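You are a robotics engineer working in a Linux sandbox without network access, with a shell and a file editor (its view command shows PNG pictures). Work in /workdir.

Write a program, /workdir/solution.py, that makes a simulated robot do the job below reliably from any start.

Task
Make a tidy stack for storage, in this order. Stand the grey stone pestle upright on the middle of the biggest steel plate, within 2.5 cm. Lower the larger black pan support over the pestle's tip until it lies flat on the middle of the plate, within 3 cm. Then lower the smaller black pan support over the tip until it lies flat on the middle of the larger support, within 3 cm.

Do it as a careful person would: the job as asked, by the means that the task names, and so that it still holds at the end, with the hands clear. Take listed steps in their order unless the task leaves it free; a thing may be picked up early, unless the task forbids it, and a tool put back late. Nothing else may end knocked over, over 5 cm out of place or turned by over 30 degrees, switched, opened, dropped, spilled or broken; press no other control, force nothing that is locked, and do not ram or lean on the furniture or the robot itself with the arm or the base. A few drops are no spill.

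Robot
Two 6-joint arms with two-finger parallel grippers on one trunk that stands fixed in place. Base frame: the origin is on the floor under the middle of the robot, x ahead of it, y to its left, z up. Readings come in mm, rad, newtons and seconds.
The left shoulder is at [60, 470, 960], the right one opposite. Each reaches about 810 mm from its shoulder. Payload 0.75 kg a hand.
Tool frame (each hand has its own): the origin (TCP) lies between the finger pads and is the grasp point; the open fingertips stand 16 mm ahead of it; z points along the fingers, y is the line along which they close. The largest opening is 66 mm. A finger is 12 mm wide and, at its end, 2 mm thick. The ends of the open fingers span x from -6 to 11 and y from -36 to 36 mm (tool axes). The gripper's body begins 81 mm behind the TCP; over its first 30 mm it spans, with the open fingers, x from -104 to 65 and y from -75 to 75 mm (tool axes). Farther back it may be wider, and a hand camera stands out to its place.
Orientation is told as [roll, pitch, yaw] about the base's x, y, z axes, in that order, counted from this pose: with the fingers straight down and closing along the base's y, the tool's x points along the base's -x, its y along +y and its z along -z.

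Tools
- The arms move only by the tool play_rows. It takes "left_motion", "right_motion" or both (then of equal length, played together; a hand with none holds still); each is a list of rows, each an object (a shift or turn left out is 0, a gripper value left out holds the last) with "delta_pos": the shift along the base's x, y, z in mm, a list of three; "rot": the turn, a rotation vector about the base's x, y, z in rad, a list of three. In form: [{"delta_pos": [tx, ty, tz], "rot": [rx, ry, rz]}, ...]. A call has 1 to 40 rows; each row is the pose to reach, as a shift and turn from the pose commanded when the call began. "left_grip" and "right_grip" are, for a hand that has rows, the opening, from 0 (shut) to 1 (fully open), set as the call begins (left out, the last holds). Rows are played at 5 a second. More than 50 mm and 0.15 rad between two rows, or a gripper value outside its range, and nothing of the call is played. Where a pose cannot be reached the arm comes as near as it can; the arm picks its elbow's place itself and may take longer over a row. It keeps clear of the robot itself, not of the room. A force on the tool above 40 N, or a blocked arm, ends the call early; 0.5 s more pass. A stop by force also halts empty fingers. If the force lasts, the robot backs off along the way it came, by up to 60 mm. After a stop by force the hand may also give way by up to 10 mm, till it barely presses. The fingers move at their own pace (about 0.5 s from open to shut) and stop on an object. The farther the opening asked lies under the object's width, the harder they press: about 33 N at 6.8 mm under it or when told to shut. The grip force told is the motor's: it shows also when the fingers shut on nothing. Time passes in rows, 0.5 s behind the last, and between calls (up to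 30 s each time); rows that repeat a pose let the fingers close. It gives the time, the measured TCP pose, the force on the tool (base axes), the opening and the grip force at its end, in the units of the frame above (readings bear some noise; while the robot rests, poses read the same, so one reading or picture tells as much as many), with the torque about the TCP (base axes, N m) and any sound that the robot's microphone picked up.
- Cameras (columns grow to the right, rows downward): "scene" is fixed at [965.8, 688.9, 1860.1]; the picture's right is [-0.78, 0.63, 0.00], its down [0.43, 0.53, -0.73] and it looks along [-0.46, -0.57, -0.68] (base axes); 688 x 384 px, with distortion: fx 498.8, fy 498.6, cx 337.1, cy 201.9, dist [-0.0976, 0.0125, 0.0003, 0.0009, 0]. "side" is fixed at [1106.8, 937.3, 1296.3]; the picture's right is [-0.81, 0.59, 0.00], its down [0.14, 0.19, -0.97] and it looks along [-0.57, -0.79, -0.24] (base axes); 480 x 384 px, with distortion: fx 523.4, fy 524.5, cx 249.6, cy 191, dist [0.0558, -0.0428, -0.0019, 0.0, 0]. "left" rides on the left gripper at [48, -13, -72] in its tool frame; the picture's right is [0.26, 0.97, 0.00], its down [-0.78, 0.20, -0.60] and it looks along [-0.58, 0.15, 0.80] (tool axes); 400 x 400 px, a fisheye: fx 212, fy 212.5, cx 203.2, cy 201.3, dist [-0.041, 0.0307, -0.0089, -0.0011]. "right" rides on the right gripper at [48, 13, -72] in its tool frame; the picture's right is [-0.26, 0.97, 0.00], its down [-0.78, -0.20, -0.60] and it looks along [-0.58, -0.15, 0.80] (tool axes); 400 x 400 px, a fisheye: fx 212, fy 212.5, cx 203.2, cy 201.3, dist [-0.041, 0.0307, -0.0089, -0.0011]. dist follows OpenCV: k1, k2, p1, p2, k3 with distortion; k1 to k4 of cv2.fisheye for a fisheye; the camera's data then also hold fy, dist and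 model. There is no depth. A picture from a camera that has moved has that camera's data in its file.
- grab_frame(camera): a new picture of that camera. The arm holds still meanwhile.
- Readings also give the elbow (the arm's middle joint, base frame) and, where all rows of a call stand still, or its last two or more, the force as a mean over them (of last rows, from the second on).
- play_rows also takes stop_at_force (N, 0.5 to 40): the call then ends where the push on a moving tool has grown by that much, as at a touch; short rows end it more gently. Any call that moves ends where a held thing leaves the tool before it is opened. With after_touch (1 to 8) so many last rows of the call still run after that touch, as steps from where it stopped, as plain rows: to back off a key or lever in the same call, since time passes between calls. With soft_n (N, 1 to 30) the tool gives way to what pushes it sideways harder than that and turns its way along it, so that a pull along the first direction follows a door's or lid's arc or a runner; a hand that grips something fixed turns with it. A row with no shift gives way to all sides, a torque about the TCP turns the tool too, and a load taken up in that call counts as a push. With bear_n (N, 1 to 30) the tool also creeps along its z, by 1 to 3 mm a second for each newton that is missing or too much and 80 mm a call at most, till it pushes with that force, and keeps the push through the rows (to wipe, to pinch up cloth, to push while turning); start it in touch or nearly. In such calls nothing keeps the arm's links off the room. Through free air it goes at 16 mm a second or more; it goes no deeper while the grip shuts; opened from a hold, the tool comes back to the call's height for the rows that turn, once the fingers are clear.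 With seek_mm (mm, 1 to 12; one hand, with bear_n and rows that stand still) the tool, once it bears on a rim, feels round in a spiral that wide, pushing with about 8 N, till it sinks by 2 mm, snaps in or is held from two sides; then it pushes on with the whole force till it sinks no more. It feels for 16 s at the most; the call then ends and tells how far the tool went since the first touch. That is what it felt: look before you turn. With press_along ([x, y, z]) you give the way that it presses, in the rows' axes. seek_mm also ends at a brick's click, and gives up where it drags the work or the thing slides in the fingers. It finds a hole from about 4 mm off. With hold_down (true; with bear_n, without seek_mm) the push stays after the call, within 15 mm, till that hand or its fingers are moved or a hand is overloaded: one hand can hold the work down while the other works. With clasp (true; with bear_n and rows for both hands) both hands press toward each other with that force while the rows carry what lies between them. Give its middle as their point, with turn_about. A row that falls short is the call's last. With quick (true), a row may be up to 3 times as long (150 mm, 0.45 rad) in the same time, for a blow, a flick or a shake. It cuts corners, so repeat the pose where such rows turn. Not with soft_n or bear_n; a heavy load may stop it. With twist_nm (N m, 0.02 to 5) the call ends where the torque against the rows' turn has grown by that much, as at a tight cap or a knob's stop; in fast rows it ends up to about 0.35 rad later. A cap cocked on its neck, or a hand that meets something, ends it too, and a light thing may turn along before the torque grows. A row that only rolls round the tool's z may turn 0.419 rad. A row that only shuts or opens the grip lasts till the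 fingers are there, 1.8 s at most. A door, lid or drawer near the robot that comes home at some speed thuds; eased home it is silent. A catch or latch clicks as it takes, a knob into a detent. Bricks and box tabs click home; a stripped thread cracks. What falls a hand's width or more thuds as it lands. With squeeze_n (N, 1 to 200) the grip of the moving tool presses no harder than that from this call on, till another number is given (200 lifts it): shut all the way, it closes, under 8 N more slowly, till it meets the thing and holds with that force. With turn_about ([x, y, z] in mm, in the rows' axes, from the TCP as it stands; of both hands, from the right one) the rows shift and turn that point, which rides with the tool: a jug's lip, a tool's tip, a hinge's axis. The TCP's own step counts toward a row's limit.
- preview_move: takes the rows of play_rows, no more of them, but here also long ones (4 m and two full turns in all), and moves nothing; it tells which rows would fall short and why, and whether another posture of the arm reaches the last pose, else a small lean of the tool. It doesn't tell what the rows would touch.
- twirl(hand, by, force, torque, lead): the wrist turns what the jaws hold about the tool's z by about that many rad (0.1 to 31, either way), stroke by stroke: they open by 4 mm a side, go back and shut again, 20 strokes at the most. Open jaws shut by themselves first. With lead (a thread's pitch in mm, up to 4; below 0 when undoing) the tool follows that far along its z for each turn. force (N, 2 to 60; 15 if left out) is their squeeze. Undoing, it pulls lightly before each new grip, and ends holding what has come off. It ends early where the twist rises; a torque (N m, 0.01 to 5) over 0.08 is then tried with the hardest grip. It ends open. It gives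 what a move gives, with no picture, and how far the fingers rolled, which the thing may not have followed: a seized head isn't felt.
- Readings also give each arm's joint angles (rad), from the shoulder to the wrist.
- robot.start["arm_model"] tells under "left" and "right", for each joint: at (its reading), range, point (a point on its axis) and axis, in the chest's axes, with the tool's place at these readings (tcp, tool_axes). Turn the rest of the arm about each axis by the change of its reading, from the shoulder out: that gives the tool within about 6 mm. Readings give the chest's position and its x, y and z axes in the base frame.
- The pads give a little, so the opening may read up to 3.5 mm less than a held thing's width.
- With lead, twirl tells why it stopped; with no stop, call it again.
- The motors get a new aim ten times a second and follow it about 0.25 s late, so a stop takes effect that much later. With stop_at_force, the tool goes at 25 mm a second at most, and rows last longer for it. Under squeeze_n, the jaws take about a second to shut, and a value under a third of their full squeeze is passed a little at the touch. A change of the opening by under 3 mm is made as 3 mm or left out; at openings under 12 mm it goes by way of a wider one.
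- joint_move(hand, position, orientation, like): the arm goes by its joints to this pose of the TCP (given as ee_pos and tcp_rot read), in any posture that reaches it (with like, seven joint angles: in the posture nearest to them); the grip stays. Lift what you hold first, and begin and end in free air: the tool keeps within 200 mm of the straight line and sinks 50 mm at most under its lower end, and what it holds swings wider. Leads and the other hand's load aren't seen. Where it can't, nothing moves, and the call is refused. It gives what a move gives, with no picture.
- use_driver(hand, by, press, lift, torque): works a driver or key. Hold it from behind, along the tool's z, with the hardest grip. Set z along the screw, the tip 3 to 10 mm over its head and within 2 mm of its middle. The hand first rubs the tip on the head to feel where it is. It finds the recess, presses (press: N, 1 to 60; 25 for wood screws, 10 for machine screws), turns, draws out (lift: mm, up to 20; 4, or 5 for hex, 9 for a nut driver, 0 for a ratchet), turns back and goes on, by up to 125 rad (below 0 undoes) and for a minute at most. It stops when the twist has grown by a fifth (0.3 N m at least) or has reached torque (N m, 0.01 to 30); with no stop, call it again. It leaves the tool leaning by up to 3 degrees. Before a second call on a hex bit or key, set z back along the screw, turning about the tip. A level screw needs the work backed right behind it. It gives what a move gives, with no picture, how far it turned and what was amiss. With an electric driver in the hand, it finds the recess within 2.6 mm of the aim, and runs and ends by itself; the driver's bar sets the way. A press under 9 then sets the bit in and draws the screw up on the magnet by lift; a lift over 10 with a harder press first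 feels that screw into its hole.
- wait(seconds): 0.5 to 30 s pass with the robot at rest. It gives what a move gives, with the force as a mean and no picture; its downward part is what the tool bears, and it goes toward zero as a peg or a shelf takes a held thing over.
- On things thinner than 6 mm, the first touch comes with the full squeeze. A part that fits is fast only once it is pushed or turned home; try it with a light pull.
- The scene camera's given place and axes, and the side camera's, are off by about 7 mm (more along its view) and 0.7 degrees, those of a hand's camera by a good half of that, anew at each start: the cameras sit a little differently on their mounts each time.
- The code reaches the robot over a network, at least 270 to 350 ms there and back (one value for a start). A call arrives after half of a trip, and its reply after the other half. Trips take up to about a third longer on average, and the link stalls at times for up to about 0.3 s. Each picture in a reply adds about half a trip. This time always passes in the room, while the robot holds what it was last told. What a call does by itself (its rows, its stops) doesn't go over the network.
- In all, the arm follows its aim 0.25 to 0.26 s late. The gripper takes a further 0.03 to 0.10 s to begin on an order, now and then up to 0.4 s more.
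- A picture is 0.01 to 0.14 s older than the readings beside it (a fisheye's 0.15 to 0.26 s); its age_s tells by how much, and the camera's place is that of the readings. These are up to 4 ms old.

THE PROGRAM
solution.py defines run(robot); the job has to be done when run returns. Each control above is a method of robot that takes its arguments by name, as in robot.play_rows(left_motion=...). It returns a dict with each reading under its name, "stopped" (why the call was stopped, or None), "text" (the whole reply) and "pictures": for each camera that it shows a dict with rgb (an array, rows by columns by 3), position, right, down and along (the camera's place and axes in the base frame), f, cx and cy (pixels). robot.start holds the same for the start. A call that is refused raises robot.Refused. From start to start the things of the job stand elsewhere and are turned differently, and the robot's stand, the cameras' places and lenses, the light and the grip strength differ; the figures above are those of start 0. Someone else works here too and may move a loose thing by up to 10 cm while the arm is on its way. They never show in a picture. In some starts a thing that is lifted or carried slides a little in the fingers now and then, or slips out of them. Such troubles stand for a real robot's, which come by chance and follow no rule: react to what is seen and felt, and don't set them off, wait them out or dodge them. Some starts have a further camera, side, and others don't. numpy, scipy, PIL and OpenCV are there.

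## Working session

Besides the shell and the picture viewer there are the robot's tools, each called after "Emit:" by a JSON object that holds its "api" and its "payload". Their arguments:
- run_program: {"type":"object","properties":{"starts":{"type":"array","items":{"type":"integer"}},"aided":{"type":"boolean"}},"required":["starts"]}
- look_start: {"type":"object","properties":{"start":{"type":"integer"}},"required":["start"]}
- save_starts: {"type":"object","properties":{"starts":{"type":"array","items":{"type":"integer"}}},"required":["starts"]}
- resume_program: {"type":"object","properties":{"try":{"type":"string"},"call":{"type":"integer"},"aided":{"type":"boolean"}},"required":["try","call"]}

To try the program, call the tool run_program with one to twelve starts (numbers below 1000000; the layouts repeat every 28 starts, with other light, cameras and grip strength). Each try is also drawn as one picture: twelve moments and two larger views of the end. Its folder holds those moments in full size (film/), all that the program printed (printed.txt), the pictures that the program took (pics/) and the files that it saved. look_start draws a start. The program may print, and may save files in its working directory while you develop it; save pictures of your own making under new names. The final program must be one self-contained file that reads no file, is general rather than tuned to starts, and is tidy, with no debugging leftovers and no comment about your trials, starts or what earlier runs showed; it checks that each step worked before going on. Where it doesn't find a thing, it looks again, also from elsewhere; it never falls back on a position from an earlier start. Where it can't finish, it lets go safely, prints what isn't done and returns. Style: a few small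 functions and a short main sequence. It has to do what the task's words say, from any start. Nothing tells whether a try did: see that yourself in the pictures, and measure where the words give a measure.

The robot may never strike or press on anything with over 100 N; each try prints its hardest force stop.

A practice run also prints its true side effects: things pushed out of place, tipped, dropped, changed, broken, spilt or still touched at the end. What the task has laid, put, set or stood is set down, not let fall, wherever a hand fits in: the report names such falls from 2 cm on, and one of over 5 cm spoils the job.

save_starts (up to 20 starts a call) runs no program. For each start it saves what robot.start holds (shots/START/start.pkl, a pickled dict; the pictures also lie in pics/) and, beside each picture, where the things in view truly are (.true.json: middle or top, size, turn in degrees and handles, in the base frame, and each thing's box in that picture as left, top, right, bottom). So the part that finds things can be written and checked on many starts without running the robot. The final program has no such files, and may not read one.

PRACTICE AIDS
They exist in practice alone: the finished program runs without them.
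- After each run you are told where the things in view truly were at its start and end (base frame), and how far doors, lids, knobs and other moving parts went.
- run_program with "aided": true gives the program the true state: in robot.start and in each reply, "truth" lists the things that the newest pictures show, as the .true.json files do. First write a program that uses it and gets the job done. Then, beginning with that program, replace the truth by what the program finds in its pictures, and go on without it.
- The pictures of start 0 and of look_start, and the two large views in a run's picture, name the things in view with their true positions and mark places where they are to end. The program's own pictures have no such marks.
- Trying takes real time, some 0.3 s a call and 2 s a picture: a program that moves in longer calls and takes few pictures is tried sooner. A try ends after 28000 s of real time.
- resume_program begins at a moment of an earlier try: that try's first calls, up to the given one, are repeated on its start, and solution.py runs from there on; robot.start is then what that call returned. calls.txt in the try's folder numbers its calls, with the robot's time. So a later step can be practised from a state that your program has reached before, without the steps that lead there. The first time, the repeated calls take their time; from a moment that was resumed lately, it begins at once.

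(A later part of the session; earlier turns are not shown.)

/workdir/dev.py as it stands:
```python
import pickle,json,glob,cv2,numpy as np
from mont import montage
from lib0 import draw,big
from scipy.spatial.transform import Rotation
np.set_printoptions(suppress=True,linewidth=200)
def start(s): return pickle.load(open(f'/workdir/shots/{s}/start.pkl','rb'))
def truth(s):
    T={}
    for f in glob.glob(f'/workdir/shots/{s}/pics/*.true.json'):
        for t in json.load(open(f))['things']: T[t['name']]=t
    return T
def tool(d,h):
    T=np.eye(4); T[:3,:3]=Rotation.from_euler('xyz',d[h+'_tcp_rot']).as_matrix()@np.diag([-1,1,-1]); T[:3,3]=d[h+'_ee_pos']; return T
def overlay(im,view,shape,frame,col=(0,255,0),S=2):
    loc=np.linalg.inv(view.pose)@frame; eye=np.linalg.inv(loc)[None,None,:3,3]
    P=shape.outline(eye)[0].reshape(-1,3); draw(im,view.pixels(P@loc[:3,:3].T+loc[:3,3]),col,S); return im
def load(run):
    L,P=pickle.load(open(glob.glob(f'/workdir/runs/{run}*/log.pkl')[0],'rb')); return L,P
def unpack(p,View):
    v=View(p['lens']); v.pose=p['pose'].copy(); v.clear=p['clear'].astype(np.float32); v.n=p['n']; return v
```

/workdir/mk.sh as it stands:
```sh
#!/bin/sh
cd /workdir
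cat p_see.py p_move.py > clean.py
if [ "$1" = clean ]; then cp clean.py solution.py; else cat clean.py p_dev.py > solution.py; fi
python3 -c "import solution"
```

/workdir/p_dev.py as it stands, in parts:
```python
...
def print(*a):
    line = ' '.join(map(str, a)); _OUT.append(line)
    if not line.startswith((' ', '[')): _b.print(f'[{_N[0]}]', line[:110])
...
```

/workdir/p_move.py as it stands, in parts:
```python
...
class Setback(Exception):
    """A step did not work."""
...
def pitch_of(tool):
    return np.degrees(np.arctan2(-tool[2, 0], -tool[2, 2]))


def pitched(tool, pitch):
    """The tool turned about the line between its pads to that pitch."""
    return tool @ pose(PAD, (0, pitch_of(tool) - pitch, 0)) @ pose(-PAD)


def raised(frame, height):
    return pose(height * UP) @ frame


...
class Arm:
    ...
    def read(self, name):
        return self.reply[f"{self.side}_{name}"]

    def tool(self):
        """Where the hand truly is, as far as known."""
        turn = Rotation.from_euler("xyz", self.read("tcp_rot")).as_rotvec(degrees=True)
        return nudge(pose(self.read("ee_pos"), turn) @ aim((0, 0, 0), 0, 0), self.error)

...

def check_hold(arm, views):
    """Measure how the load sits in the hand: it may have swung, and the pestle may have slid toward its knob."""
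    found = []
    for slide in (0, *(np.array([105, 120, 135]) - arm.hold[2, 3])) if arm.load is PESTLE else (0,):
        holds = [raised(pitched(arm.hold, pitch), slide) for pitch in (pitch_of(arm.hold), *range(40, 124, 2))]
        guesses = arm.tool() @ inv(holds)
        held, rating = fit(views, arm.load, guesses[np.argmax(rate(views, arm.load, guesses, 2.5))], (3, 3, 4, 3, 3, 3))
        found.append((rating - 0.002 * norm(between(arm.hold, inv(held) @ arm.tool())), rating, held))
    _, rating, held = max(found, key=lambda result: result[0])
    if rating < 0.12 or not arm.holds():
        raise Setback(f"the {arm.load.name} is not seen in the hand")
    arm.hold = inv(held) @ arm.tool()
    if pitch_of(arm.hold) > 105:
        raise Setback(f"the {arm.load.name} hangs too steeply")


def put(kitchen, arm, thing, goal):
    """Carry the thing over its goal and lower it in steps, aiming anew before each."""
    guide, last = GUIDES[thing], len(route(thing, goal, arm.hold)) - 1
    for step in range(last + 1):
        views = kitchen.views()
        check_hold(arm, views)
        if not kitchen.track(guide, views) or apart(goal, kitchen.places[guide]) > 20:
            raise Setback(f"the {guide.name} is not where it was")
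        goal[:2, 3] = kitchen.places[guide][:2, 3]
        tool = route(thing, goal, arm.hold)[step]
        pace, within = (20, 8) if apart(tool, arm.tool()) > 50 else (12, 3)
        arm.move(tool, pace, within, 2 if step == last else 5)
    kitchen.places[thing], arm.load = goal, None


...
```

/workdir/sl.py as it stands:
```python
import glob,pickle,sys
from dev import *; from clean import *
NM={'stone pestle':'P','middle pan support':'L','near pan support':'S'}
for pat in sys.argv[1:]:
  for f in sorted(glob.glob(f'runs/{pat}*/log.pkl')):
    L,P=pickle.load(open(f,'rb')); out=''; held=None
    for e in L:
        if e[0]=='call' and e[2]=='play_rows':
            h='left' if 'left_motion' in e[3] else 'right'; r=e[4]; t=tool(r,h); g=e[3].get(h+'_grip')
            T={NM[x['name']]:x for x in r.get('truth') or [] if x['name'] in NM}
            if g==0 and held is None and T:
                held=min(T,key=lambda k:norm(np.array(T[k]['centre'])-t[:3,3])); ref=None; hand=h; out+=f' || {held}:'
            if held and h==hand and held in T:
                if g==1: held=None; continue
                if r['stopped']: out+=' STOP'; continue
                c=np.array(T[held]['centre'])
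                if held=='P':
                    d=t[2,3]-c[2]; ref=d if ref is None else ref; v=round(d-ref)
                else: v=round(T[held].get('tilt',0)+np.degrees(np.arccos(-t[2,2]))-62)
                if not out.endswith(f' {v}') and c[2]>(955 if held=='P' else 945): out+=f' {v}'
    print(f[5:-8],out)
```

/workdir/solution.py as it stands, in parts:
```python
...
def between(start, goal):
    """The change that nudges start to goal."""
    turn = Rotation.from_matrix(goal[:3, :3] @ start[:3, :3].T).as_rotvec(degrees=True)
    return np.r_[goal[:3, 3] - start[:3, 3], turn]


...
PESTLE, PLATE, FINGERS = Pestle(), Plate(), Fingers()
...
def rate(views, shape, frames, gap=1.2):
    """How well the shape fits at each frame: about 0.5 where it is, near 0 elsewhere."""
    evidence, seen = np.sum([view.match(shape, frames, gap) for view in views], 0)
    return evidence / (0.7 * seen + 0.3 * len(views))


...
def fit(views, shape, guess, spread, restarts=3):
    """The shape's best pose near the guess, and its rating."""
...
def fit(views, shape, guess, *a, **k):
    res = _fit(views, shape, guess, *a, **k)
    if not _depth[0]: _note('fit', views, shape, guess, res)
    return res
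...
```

```bash
cd /workdir && cat summ.py; for s in 26 14 19; do echo == $s; grep -n -B4 -A2 "left the tool" runs/018_start$s/log.txt | grep -v "^.*Setback" | cut -c1-260; done
```

```text
import glob,pickle,sys,re
from dev import *; from clean import *
np.set_printoptions(precision=1,suppress=True)
NM={'pestle':'stone pestle','larger support':'middle pan support','smaller support':'near pan support','plate':'steel dinner plate'}
for pat in sys.argv[1:]:
  for f in sorted(glob.glob(f'runs/{pat}*/log.pkl')):
    L,P=pickle.load(open(f,'rb')); print('==',f)
    fg=[e for e in L if e[0]=='fit' and e[2]=='fingers']
    mount={h:inv(e[5])@P[e[3][0]]['pose'] for h,e in zip(('left','right'),fg)}
    last=None; held=None; prevT={}; fmax=0
    for i,e in enumerate(L):
        if e[0]=='fit' and len(e[3])==1: last=e
        if e[0]=='call':
            T={t['name']:t for t in e[4].get('truth') or []}
            if e[2]=='play_rows':
                h='left' if 'left_motion' in e[3] else 'right'
                F=norm(e[4][h+'_contact_force']); k=F*np.sin(e[4][h+'_joint angles'][3]); fmax=max(fmax,k)
                g=e[3].get(h+'_grip')
                if g==0 and held is None:
                    t=P[last[3][0]]['pose']@inv(mount[h]); G=inv(last[5])@t; pad=carry(G,PAD[None])[0]
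                    hd=bearing(G[:3,2]); q=round(hd/90)*90 if last[2]!='pestle' else hd
                    pad=pose(turn=-q*UP)[:3,:3]@pad
                    held=last[2]; print(f" [{e[1]}] grip {held} {h} pad={pad} dh={hd-q:.0f} pitch={np.degrees(np.arccos(-G[2,2])):.0f} roll={np.degrees(G[2,1]):.0f} w={e[4][h+'_width']} gf={e[4][h+'_grasp_force']}")
                if e[4]['stopped']: print(f"   [{e[1]}] STOP {e[4]['stopped'][:70]}", {k:T[NM[held]][k] for k in('centre','tilt')} if held and NM[held] in T else '')
                if g==1 and held:
                    a,b=prevT.get(NM[held]),T.get(NM[held])
                    if a and b: print(f"   [{e[1]}] release {a['centre']} tilt {a['tilt']} -> {b['centre']} tilt {b['tilt']}")
                    held=None
            prevT=T
    print('  max F*sin(elbow)',round(fmax,1))
== 26
152-[98] t=230.9 left n=8 d=[ 16.1  19.9 -59.9] r=[ 1.  -0.1 -0.2] -> [371.3, 237.0, 893.7] F=[0.9, -4.3, 6.2] w=66.0 gf=0.0 q=[ 62. -56.  84. 134.]    
153-   [99] locate n=0 [0. 0. 0. 0. 0. 0.] cam z=29
154-      fit smaller support r=0.35 at [405.  265.5 859.4] tilt [-0. -0.] yaw 136 moved [ 0.2 -0.7  0.7  0.  -0.  -0. ]  | true[405.0, 265.0, 878.0] tilt 0 yaw 1.0 err [-0.   0.5 -0.1]
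155-[100] t=236.3 left n=7 d=[0. 0. 0.] r=[0. 0. 0.] -> [371.3, 238.1, 891.9] F=[-1.1, 0.4, 4.5] w=9.6 gf=20.2 q=[ 62. -56.  84. 134.] {'squeeze_n': 18, 'left_grip': 0}   
156:[101] t=239.1 left n=12 d=[  0.   0. 115.] r=[0. 0. 0.] -> [370.7, 239.8, 963.5] F=[1.0, -2.0, -0.2] w=0.0 gf=25.4 q=[ 62. -55.  91. 124.]  stopped in row 8 (left hand): the held thing left the tool; the commanded pose is now the measured one  
158-[102] t=240.5 left n=3 d=[ 0.  0. 40.] r=[0. 0. 0.] -> [369.7, 240.3, 993.1] F=[-0.8, 1.9, -9.1] w=0.0 gf=25.9 q=[ 62. -55.  94. 118.]    
159-[103] t=243.2 left n=3 d=[0. 0. 0.] r=[0. 0. 0.] -> [369.7, 239.9, 993.5] F=[-1.5, 1.6, -0.6] w=66.0 gf=0.1 q=[ 62. -55.  94. 118.] {'squeeze_n': 200, 'left_grip': 1}   
--
178-[114] t=276.7 left n=9 d=[ 17.1  21.  -60.8] r=[ 0.8 -0.3 -0.3] -> [364.6, 237.4, 893.1] F=[0.5, -4.2, 6.3] w=66.0 gf=0.0 q=[ 63. -55.  84. 136.]    
179-   [115] locate n=0 [0. 0. 0. 0. 0. 0.] cam z=28
180-      fit smaller support r=0.37 at [398.8 265.3 859.5] tilt [-0. -0.] yaw 136 moved [ 0.5 -0.8  1.1  0.  -0.  -0.2]  | true[398.0, 265.0, 878.0] tilt 0 yaw 1.0 err [0.8 0.3 0. ]
181-[116] t=282.2 left n=7 d=[0. 0. 0.] r=[0. 0. 0.] -> [364.4, 238.5, 891.3] F=[-0.3, 0.1, 4.0] w=9.6 gf=16.7 q=[ 63. -55.  84. 136.] {'squeeze_n': 18, 'left_grip': 0}   
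182:[117] t=285.6 left n=12 d=[  0.   0. 115.] r=[0. 0. 0.] -> [364.7, 238.1, 990.1] F=[-0.2, 1.3, 0.0] w=0.0 gf=15.3 q=[ 63. -55.  94. 121.]  stopped in row 11 (left hand): the held thing left the tool; the commanded pose is now the measured one  
184-[118] t=287.0 left n=3 d=[ 0.  0. 40.] r=[0. 0. 0.] -> [364.5, 238.0, 1019.4] F=[0.0, 1.9, -8.5] w=0.0 gf=14.6 q=[ 62. -55.  98. 116.]    
185-[119] t=289.7 left n=3 d=[0. 0. 0.] r=[0. 0. 0.] -> [364.5, 237.7, 1019.7] F=[-2.2, 3.4, -1.3] w=65.7 gf=0.0 q=[ 62. -55.  98. 116.] {'squeeze_n': 200, 'left_grip': 1}   
--
204-[129] t=325.2 left n=9 d=[ 16.   20.4 -60.8] r=[ 1.2 -0.1 -0.2] -> [337.8, 217.0, 893.7] F=[0.2, -3.9, 6.6] w=65.7 gf=0.0 q=[ 67. -52.  88. 136.]    
205-   [130] locate n=0 [0. 0. 0. 0. 0. 0.] cam z=28
206-      fit smaller support r=0.36 at [373.6 245.5 858.9] tilt [-0. -0.] yaw 47 moved [ 0.2 -1.1  0.7  0.  -0.  -0.1]  | true[372.0, 245.0, 878.0] tilt 0 yaw 2.0 err [ 1.6  0.5 -0.6]
207-[131] t=330.7 left n=7 d=[0. 0. 0.] r=[0. 0. 0.] -> [338.3, 217.7, 891.9] F=[0.1, -3.2, 3.7] w=9.6 gf=19.9 q=[ 67. -52.  88. 136.] {'squeeze_n': 18, 'left_grip': 0}   
208:[132] t=334.1 left n=12 d=[  0.   0. 115.] r=[0. 0. 0.] -> [338.3, 218.2, 991.9] F=[-0.7, 1.8, -0.3] w=0.0 gf=14.0 q=[ 67. -53.  99. 123.]  stopped in row 11 (left hand): the held thing left the tool; the commanded pose is now the measured one  
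210-[133] t=335.6 left n=3 d=[ 0.  0. 40.] r=[0. 0. 0.] -> [338.2, 218.0, 1021.1] F=[0.0, 1.8, -9.9] w=0.0 gf=14.8 q=[ 67. -53. 102. 117.]    
211-[134] t=337.8 left n=3 d=[0. 0. 0.] r=[0. 0. 0.] -> [338.1, 217.9, 1021.5] F=[1.2, -0.5, 0.0] w=65.7 gf=0.0 q=[ 67. -53. 102. 117.] {'squeeze_n': 200, 'left_grip': 1}   
== 14
158-[105] t=245.8 left n=2 d=[ 0.9 -1.5  2.5] r=[-0.2 -0.1 -0.1] -> [358.2, 324.8, 889.1] F=[-4.0, 5.6, -1.2] w=65.9 gf=0.1 q=[ 56. -58.  78. 142.]    
159-   [106] locate n=0 [0. 0. 0. 0. 0. 0.] cam z=21
160-      fit smaller support r=0.41 at [392.8 367.5 857.7] tilt [-0. -0.] yaw 143 moved [-0.8 -1.3 -0.6  0.   0.  -0.2]  | true[392.0, 369.0, 878.0] tilt 0 yaw -81.0 err [ 0.8 -1.5 -1.8]
161-[107] t=250.9 left n=7 d=[0. 0. 0.] r=[0. 0. 0.] -> [358.7, 324.4, 889.4] F=[-2.3, 1.6, -0.2] w=9.9 gf=17.6 q=[ 56. -58.  78. 142.] {'squeeze_n': 18, 'left_grip': 0}   
162:[108] t=253.5 left n=12 d=[  0.   0. 115.] r=[0. 0. 0.] -> [358.1, 325.2, 945.9] F=[-2.3, 1.6, 0.3] w=0.0 gf=21.9 q=[ 56. -56.  84. 133.]  stopped in row 6 (left hand): the held thing left the tool; the commanded pose is now the measured one  
164-[109] t=254.9 left n=3 d=[ 0.  0. 40.] r=[0. 0. 0.] -> [357.6, 325.8, 978.0] F=[0.6, 1.5, -10.1] w=0.0 gf=21.8 q=[ 56. -56.  88. 127.]    
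165-[110] t=256.8 left n=3 d=[0. 0. 0.] r=[0. 0. 0.] -> [357.3, 325.3, 979.6] F=[1.4, 3.0, -6.7] w=65.9 gf=0.1 q=[ 56. -56.  88. 127.] {'squeeze_n': 200, 'left_grip': 1}   
--
184-[121] t=292.0 left n=9 d=[ 12.9  21.7 -63.6] r=[ 0.4  0.7 -0. ] -> [355.2, 326.7, 889.0] F=[0.5, -3.3, 5.7] w=65.9 gf=0.0 q=[ 56. -58.  78. 143.]    
185-   [122] locate n=0 [0. 0. 0. 0. 0. 0.] cam z=21
186-      fit smaller support r=0.39 at [390.1 368.5 858. ] tilt [ 0. -0.] yaw 143 moved [-0.8 -1.7 -0.2 -0.   0.  -0.3]  | true[389.0, 370.0, 878.0] tilt 0 yaw -81.0 err [ 1.1 -1.5 -1.5]
187-[123] t=297.2 left n=7 d=[0. 0. 0.] r=[0. 0. 0.] -> [355.0, 327.6, 887.4] F=[-1.8, -0.4, 5.4] w=9.7 gf=17.9 q=[ 56. -58.  78. 143.] {'squeeze_n': 18, 'left_grip': 0}   
188:[124] t=300.0 left n=12 d=[  0.   0. 115.] r=[0. 0. 0.] -> [354.1, 329.2, 953.0] F=[1.1, -0.7, -0.7] w=0.0 gf=16.2 q=[ 56. -57.  84. 132.]  stopped in row 7 (left hand): the held thing left the tool; the commanded pose is now the measured one  
190-[125] t=301.4 left n=3 d=[ 0.  0. 40.] r=[0. 0. 0.] -> [355.0, 328.7, 985.2] F=[0.1, 0.6, -9.6] w=0.0 gf=16.3 q=[ 56. -56.  88. 126.]    
191-[126] t=303.3 left n=3 d=[0. 0. 0.] r=[0. 0. 0.] -> [354.9, 328.7, 986.3] F=[1.0, -3.0, -5.5] w=65.9 gf=0.0 q=[ 56. -56.  88. 126.] {'squeeze_n': 200, 'left_grip': 1}   
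== 19
85-      fit larger support r=0.38 at [ 402.1 -339.   860. ] tilt [-0.  0.] yaw 70 moved [-0.  -0.1  2.  -0.  -0.  -0.1]  | true[402.0, -344.0, 878.0] tilt 0 yaw -64.0 err [0.1 5.  0.5]
86-[48] t=128.9 right n=7 d=[0. 0. 0.] r=[0. 0. 0.] -> [346.9, -333.3, 890.0] F=[-1.3, -0.6, 4.6] w=9.7 gf=19.7 q=[ 58. -84.  60. 150.] {'squeeze_n': 18, 'right_grip': 0}   
87-[49] t=132.1 right n=12 d=[  0.   0. 115.] r=[0. 0. 0.] -> [344.9, -334.1, 991.1] F=[1.4, 0.6, -14.2] w=9.7 gf=16.9 q=[ 58. -70.  66. 119.]    
88-[50] t=133.5 right n=3 d=[0. 0. 0.] r=[0. 0. 0.] -> [345.3, -334.5, 992.1] F=[1.6, -1.3, -12.4] w=9.7 gf=33.1 q=[ 58. -70.  66. 119.] {'squeeze_n': 200, 'right_grip': 0}   
89:[51] t=136.1 right n=11 d=[ 65.9   1.  117.7] r=[ 5.4  9.9 -0.3] -> [391.9, -330.5, 1076.7] F=[-1.8, -1.0, -2.6] w=0.0 gf=25.9 q=[ 47. -56.  65.  91.]  stopped in row 7 (right hand): the held thing left the tool; the commanded pose is now the measured one  
91-[52] t=137.6 right n=3 d=[ 0.  0. 40.] r=[0. 0. 0.] -> [392.8, -329.3, 1107.0] F=[2.3, -0.8, -8.3] w=0.0 gf=26.0 q=[ 47. -53.  70.  84.]    
92-[53] t=139.4 right n=3 d=[0. 0. 0.] r=[0. 0. 0.] -> [392.9, -329.1, 1107.6] F=[2.8, 1.9, -4.6] w=66.1 gf=0.0 q=[ 47. -53.  70.  84.] {'squeeze_n': 200, 'right_grip': 1}   
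--
110-[62] t=169.1 right n=8 d=[ 24.9  -9.3 -57.4] r=[-0.1 -0.2  0.3] -> [304.2, -329.2, 892.8] F=[-1.0, 2.3, 7.0] w=66.1 gf=0.1 q=[ 69. -79.  64. 153.]    
111-   [63] locate n=0 [0. 0. 0. 0. 0. 0.] cam z=28
112-      fit larger support r=0.36 at [ 360.8 -334.1  859.7] tilt [ 0. -0.] yaw 73 moved [-0.3 -0.4  1.2  0.   0.  -0.2]  | true[360.0, -340.0, 878.0] tilt 0 yaw -62.0 err [0.8 5.9 0.2]
113-[64] t=174.6 right n=7 d=[0. 0. 0.] r=[0. 0. 0.] -> [304.3, -330.6, 890.5] F=[-4.0, 2.4, 2.4] w=9.7 gf=16.6 q=[ 68. -79.  63. 153.] {'squeeze_n': 18, 'right_grip': 0}   
114:[65] t=177.7 right n=12 d=[  0.   0. 115.] r=[0. 0. 0.] -> [304.3, -330.8, 990.3] F=[0.4, 0.3, 2.4] w=0.0 gf=15.0 q=[ 68. -68.  72. 123.]  stopped in row 10 (right hand): the held thing left the tool; the commanded pose is now the measured one  
116-[66] t=179.1 right n=3 d=[ 0.  0. 40.] r=[0. 0. 0.] -> [305.7, -330.8, 1025.5] F=[0.8, 1.6, -9.3] w=0.0 gf=15.0 q=[ 68. -66.  75. 113.]    
117-[67] t=181.0 right n=3 d=[0. 0. 0.] r=[0. 0. 0.] -> [305.4, -331.6, 1026.0] F=[0.6, 2.7, -6.1] w=65.9 gf=0.0 q=[ 68. -65.  75. 113.] {'squeeze_n': 200, 'right_grip': 1}   
```

```bash
cd /workdir && cat > slips.py <<'E'
import glob,pickle,sys
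import numpy as np
for f in sorted(glob.glob('runs/*/log.pkl')):
    if f[5:8]<sys.argv[1]: continue
    try: L,P=pickle.load(open(f,'rb'))
    except Exception as e: print(f,'?'); continue
    out=[]; held=None; last=None
    for e in L:
        if e[0]=='fit' and len(e[3])==1: last=e[2]
        if e[0]=='call' and e[2]=='play_rows':
            h='left' if 'left_motion' in e[3] else 'right'; g=e[3].get(h+'_grip')
            if g==0:
                sq=e[3].get('squeeze_n')
                if held is None: held=last; z0=e[4][h+'_ee_pos'][2]; t0=e[4]['time_s']; out.append(f"{last[0].upper()}{sq if sq!=200 else ''}")
            if e[4]['stopped'] and 'left the tool' in e[4]['stopped']:
                out[-1]+=f"!(sq{sq} dz{e[4][h+'_ee_pos'][2]-z0:.0f} t{e[4]['time_s']-t0:.0f})"
            if g==1: held=None
    print(f[5:-8],' '.join(out))
E
python3 slips.py 000
```

```text
runs/003_start0/log.pkl ?
004_start0 PNone LNone SNone
006_start0 L L L L L L
007_start0 L L L L L L
008_start0 L17!(sq17 dz15 t147)
009_start0 L17!(sq17 dz59 t242)!(sq22 dz43 t411)!(sq17 dz34 t472)!(sq27 dz65 t513)!(sq200 dz59 t531)
010_start0 LNone!(sqNone dz34 t30)!(sqNone dz60 t61)!(sqNone dz72 t194)!(sqNone dz74 t364)
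011_start0 LNone!(sqNone dz53 t35)!(sqNone dz55 t65)!(sqNone dz54 t97)!(sqNone dz63 t131)!(sqNone dz50 t164)!(sqNone dz35 t302)!(sqNone dz61 t334)!(sqNone dz84 t440)!(sqNone dz44 t490)!(sqNone dz53 t562)!(sqNone dz62 t593)!(sqNone dz68 t661)!(sqNone dz56 t698)
012_start0 L!(sq200 dz93 t17)!(sq200 dz99 t42)!(sq200 dz96 t209)!(sq200 dz99 t222)
013_start0 
014_start0 P L18 S18
015_start1 P L18 S18
015_start2 P!(sq200 dz53 t3) P L18!(sq18 dz73 t3) L18!(sq18 dz71 t3) L18 S18
015_start3 P L18 S18
015_start4 P L18 S18
015_start5 P!(sq200 dz52 t3) P
015_start6 P P L18 S18
016_start10 
016_start13 P!(sq200 dz60 t4) P!(sq200 dz61 t3)
016_start17 P L18 S18!(sq18 dz78 t3) S18!(sq18 dz71 t3) S18
016_start18 P L18 S18
016_start19 P L18!(sq200 dz215 t8) L18 S18
016_start20 P L18 S18
016_start22 P L18 L18 L18 S18
016_start24 P L18 S18
016_start5 P L18 S18
016_start7 P L18!(sq200 dz203 t8)
016_start8 P L18 S18 S18
016_start9 P L18 S18
017_start10 P L18 S18 S18 S18 S18 S18
017_start22 P L18 S18
017_start7 P L18 S18
017_start8 P L18 S18!(sq18 dz83 t3) S18
018_start10 P L18 S18
018_start11 P L18 S18
018_start12 P L18 S18
018_start14 P L18 S18!(sq18 dz56 t3) S18!(sq18 dz66 t3) S18
018_start15 P L18!(sq200 dz189 t7) L18 S18
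018_start16 P L18 S18
018_start19 P L18!(sq200 dz187 t7) L18!(sq18 dz100 t3) L18 S18
018_start21 P L18 S18
018_start23 P L18 S18
018_start25 P L18 S18!(sq18 dz58 t3) S18
018_start26 P L18 S18!(sq18 dz72 t3) S18!(sq18 dz99 t3) S18!(sq18 dz100 t3) S18
018_start27 P L18 S18
```

```bash
cd /workdir && python3 - <<'E'
s=open('p_move.py').read()
old=s[s.index("def check_hold"):s.index("def put(")]
new='''def check_hold(arm, views):
    """Measure how the load sits in the hand: it may have swung, and the pestle may have slid toward its knob."""
    found, height = [], arm.hold[2, 3]
    for slid in (height, 105, 120, 135) if arm.load is PESTLE else (height,):
        holds = [raised(pitched(arm.hold, pitch), slid - height) for pitch in (pitch_of(arm.hold), *range(40, 124, 2))]
        guesses = arm.tool() @ inv(holds)
        held, rating = fit(views, arm.load, guesses[np.argmax(rate(views, arm.load, guesses, 2.5))], (3, 3, 4, 3, 3, 3))
        found.append((inv(held) @ arm.tool(), rating))
    hold, rating = max(found, key=lambda result: result[1] - 0.002 * norm(between(arm.hold, result[0])))
    if rating < 0.12 or not arm.holds():
        raise Setback(f"the {arm.load.name} is not seen in the hand")
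    arm.hold = hold
    if pitch_of(hold) > 105:
        raise Setback(f"the {arm.load.name} hangs too steeply")


'''
s=s.replace(old,new)
open('p_move.py','w').write(s)
E
./mk.sh clean && wc -l solution.py && awk 'length>120' solution.py; grep -n "open(\|pickle\|truth" solution.py; python3 sl.py 018 2>&1 | cut -c1-250 | head -40
```

```text
695 solution.py
018_start10  || P: 1 6 4 10 9 || L: 29 30 31 29 30 29 28 29 28 || S: 28 31 25 24 23 25 24 23
018_start11  || P: -2 3 2 3 || L: 27 26 25 26 || S: 32 31 32 31 32
018_start12  || P: 2 4 7 6 || L: 24 25 28 27 28 27 || S: 23 24 26 24 25 26 25 24
018_start14  || P: 4 5 10 9 11 || L: 24 25 24 25 24 || S: STOP || S: STOP || S: 30 35 33 35 34 33 34 33
018_start15  || P: -1 -3 -2 -4 -3 -4 || L: 21 STOP || L: 22 20 24 25 24 25 26 25 26 || S: 26 27 26 27 26 27 28
018_start16  || P: 0 -1 -6 -5 -8 -7 -8 || L: 25 27 26 27 26 || S: 28 25 26 27 26 25 26 27
018_start19  || P: -3 -13 -18 -17 -18 || L: 23 STOP || L: STOP || L: 25 24 23 22 23 || S: 30 28 24 26 27 25 26 25 27 28
018_start21  || P: 2 -1 -2 1 0 1 || L: 25 26 25 || S: 31 32 31 32 31 30 31 30
018_start23  || P: 0 5 6 5 || L: 26 25 26 25 || S: 31 32 31 32 33 32
018_start25  || P: 3 5 4 || L: 27 26 24 28 29 28 29 || S: STOP || S: 26 28 27 28 27 28 27
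018_start26  || P: 1 4 5 4 || L: 23 27 30 29 30 32 37 || S: STOP || S: STOP || S: STOP || S: 20 23 24 25
018_start27  || P: -1 -2 -1 -2 || L: 31 26 27 26 25 27 28 || S: 27 26 27 28 27 28
```

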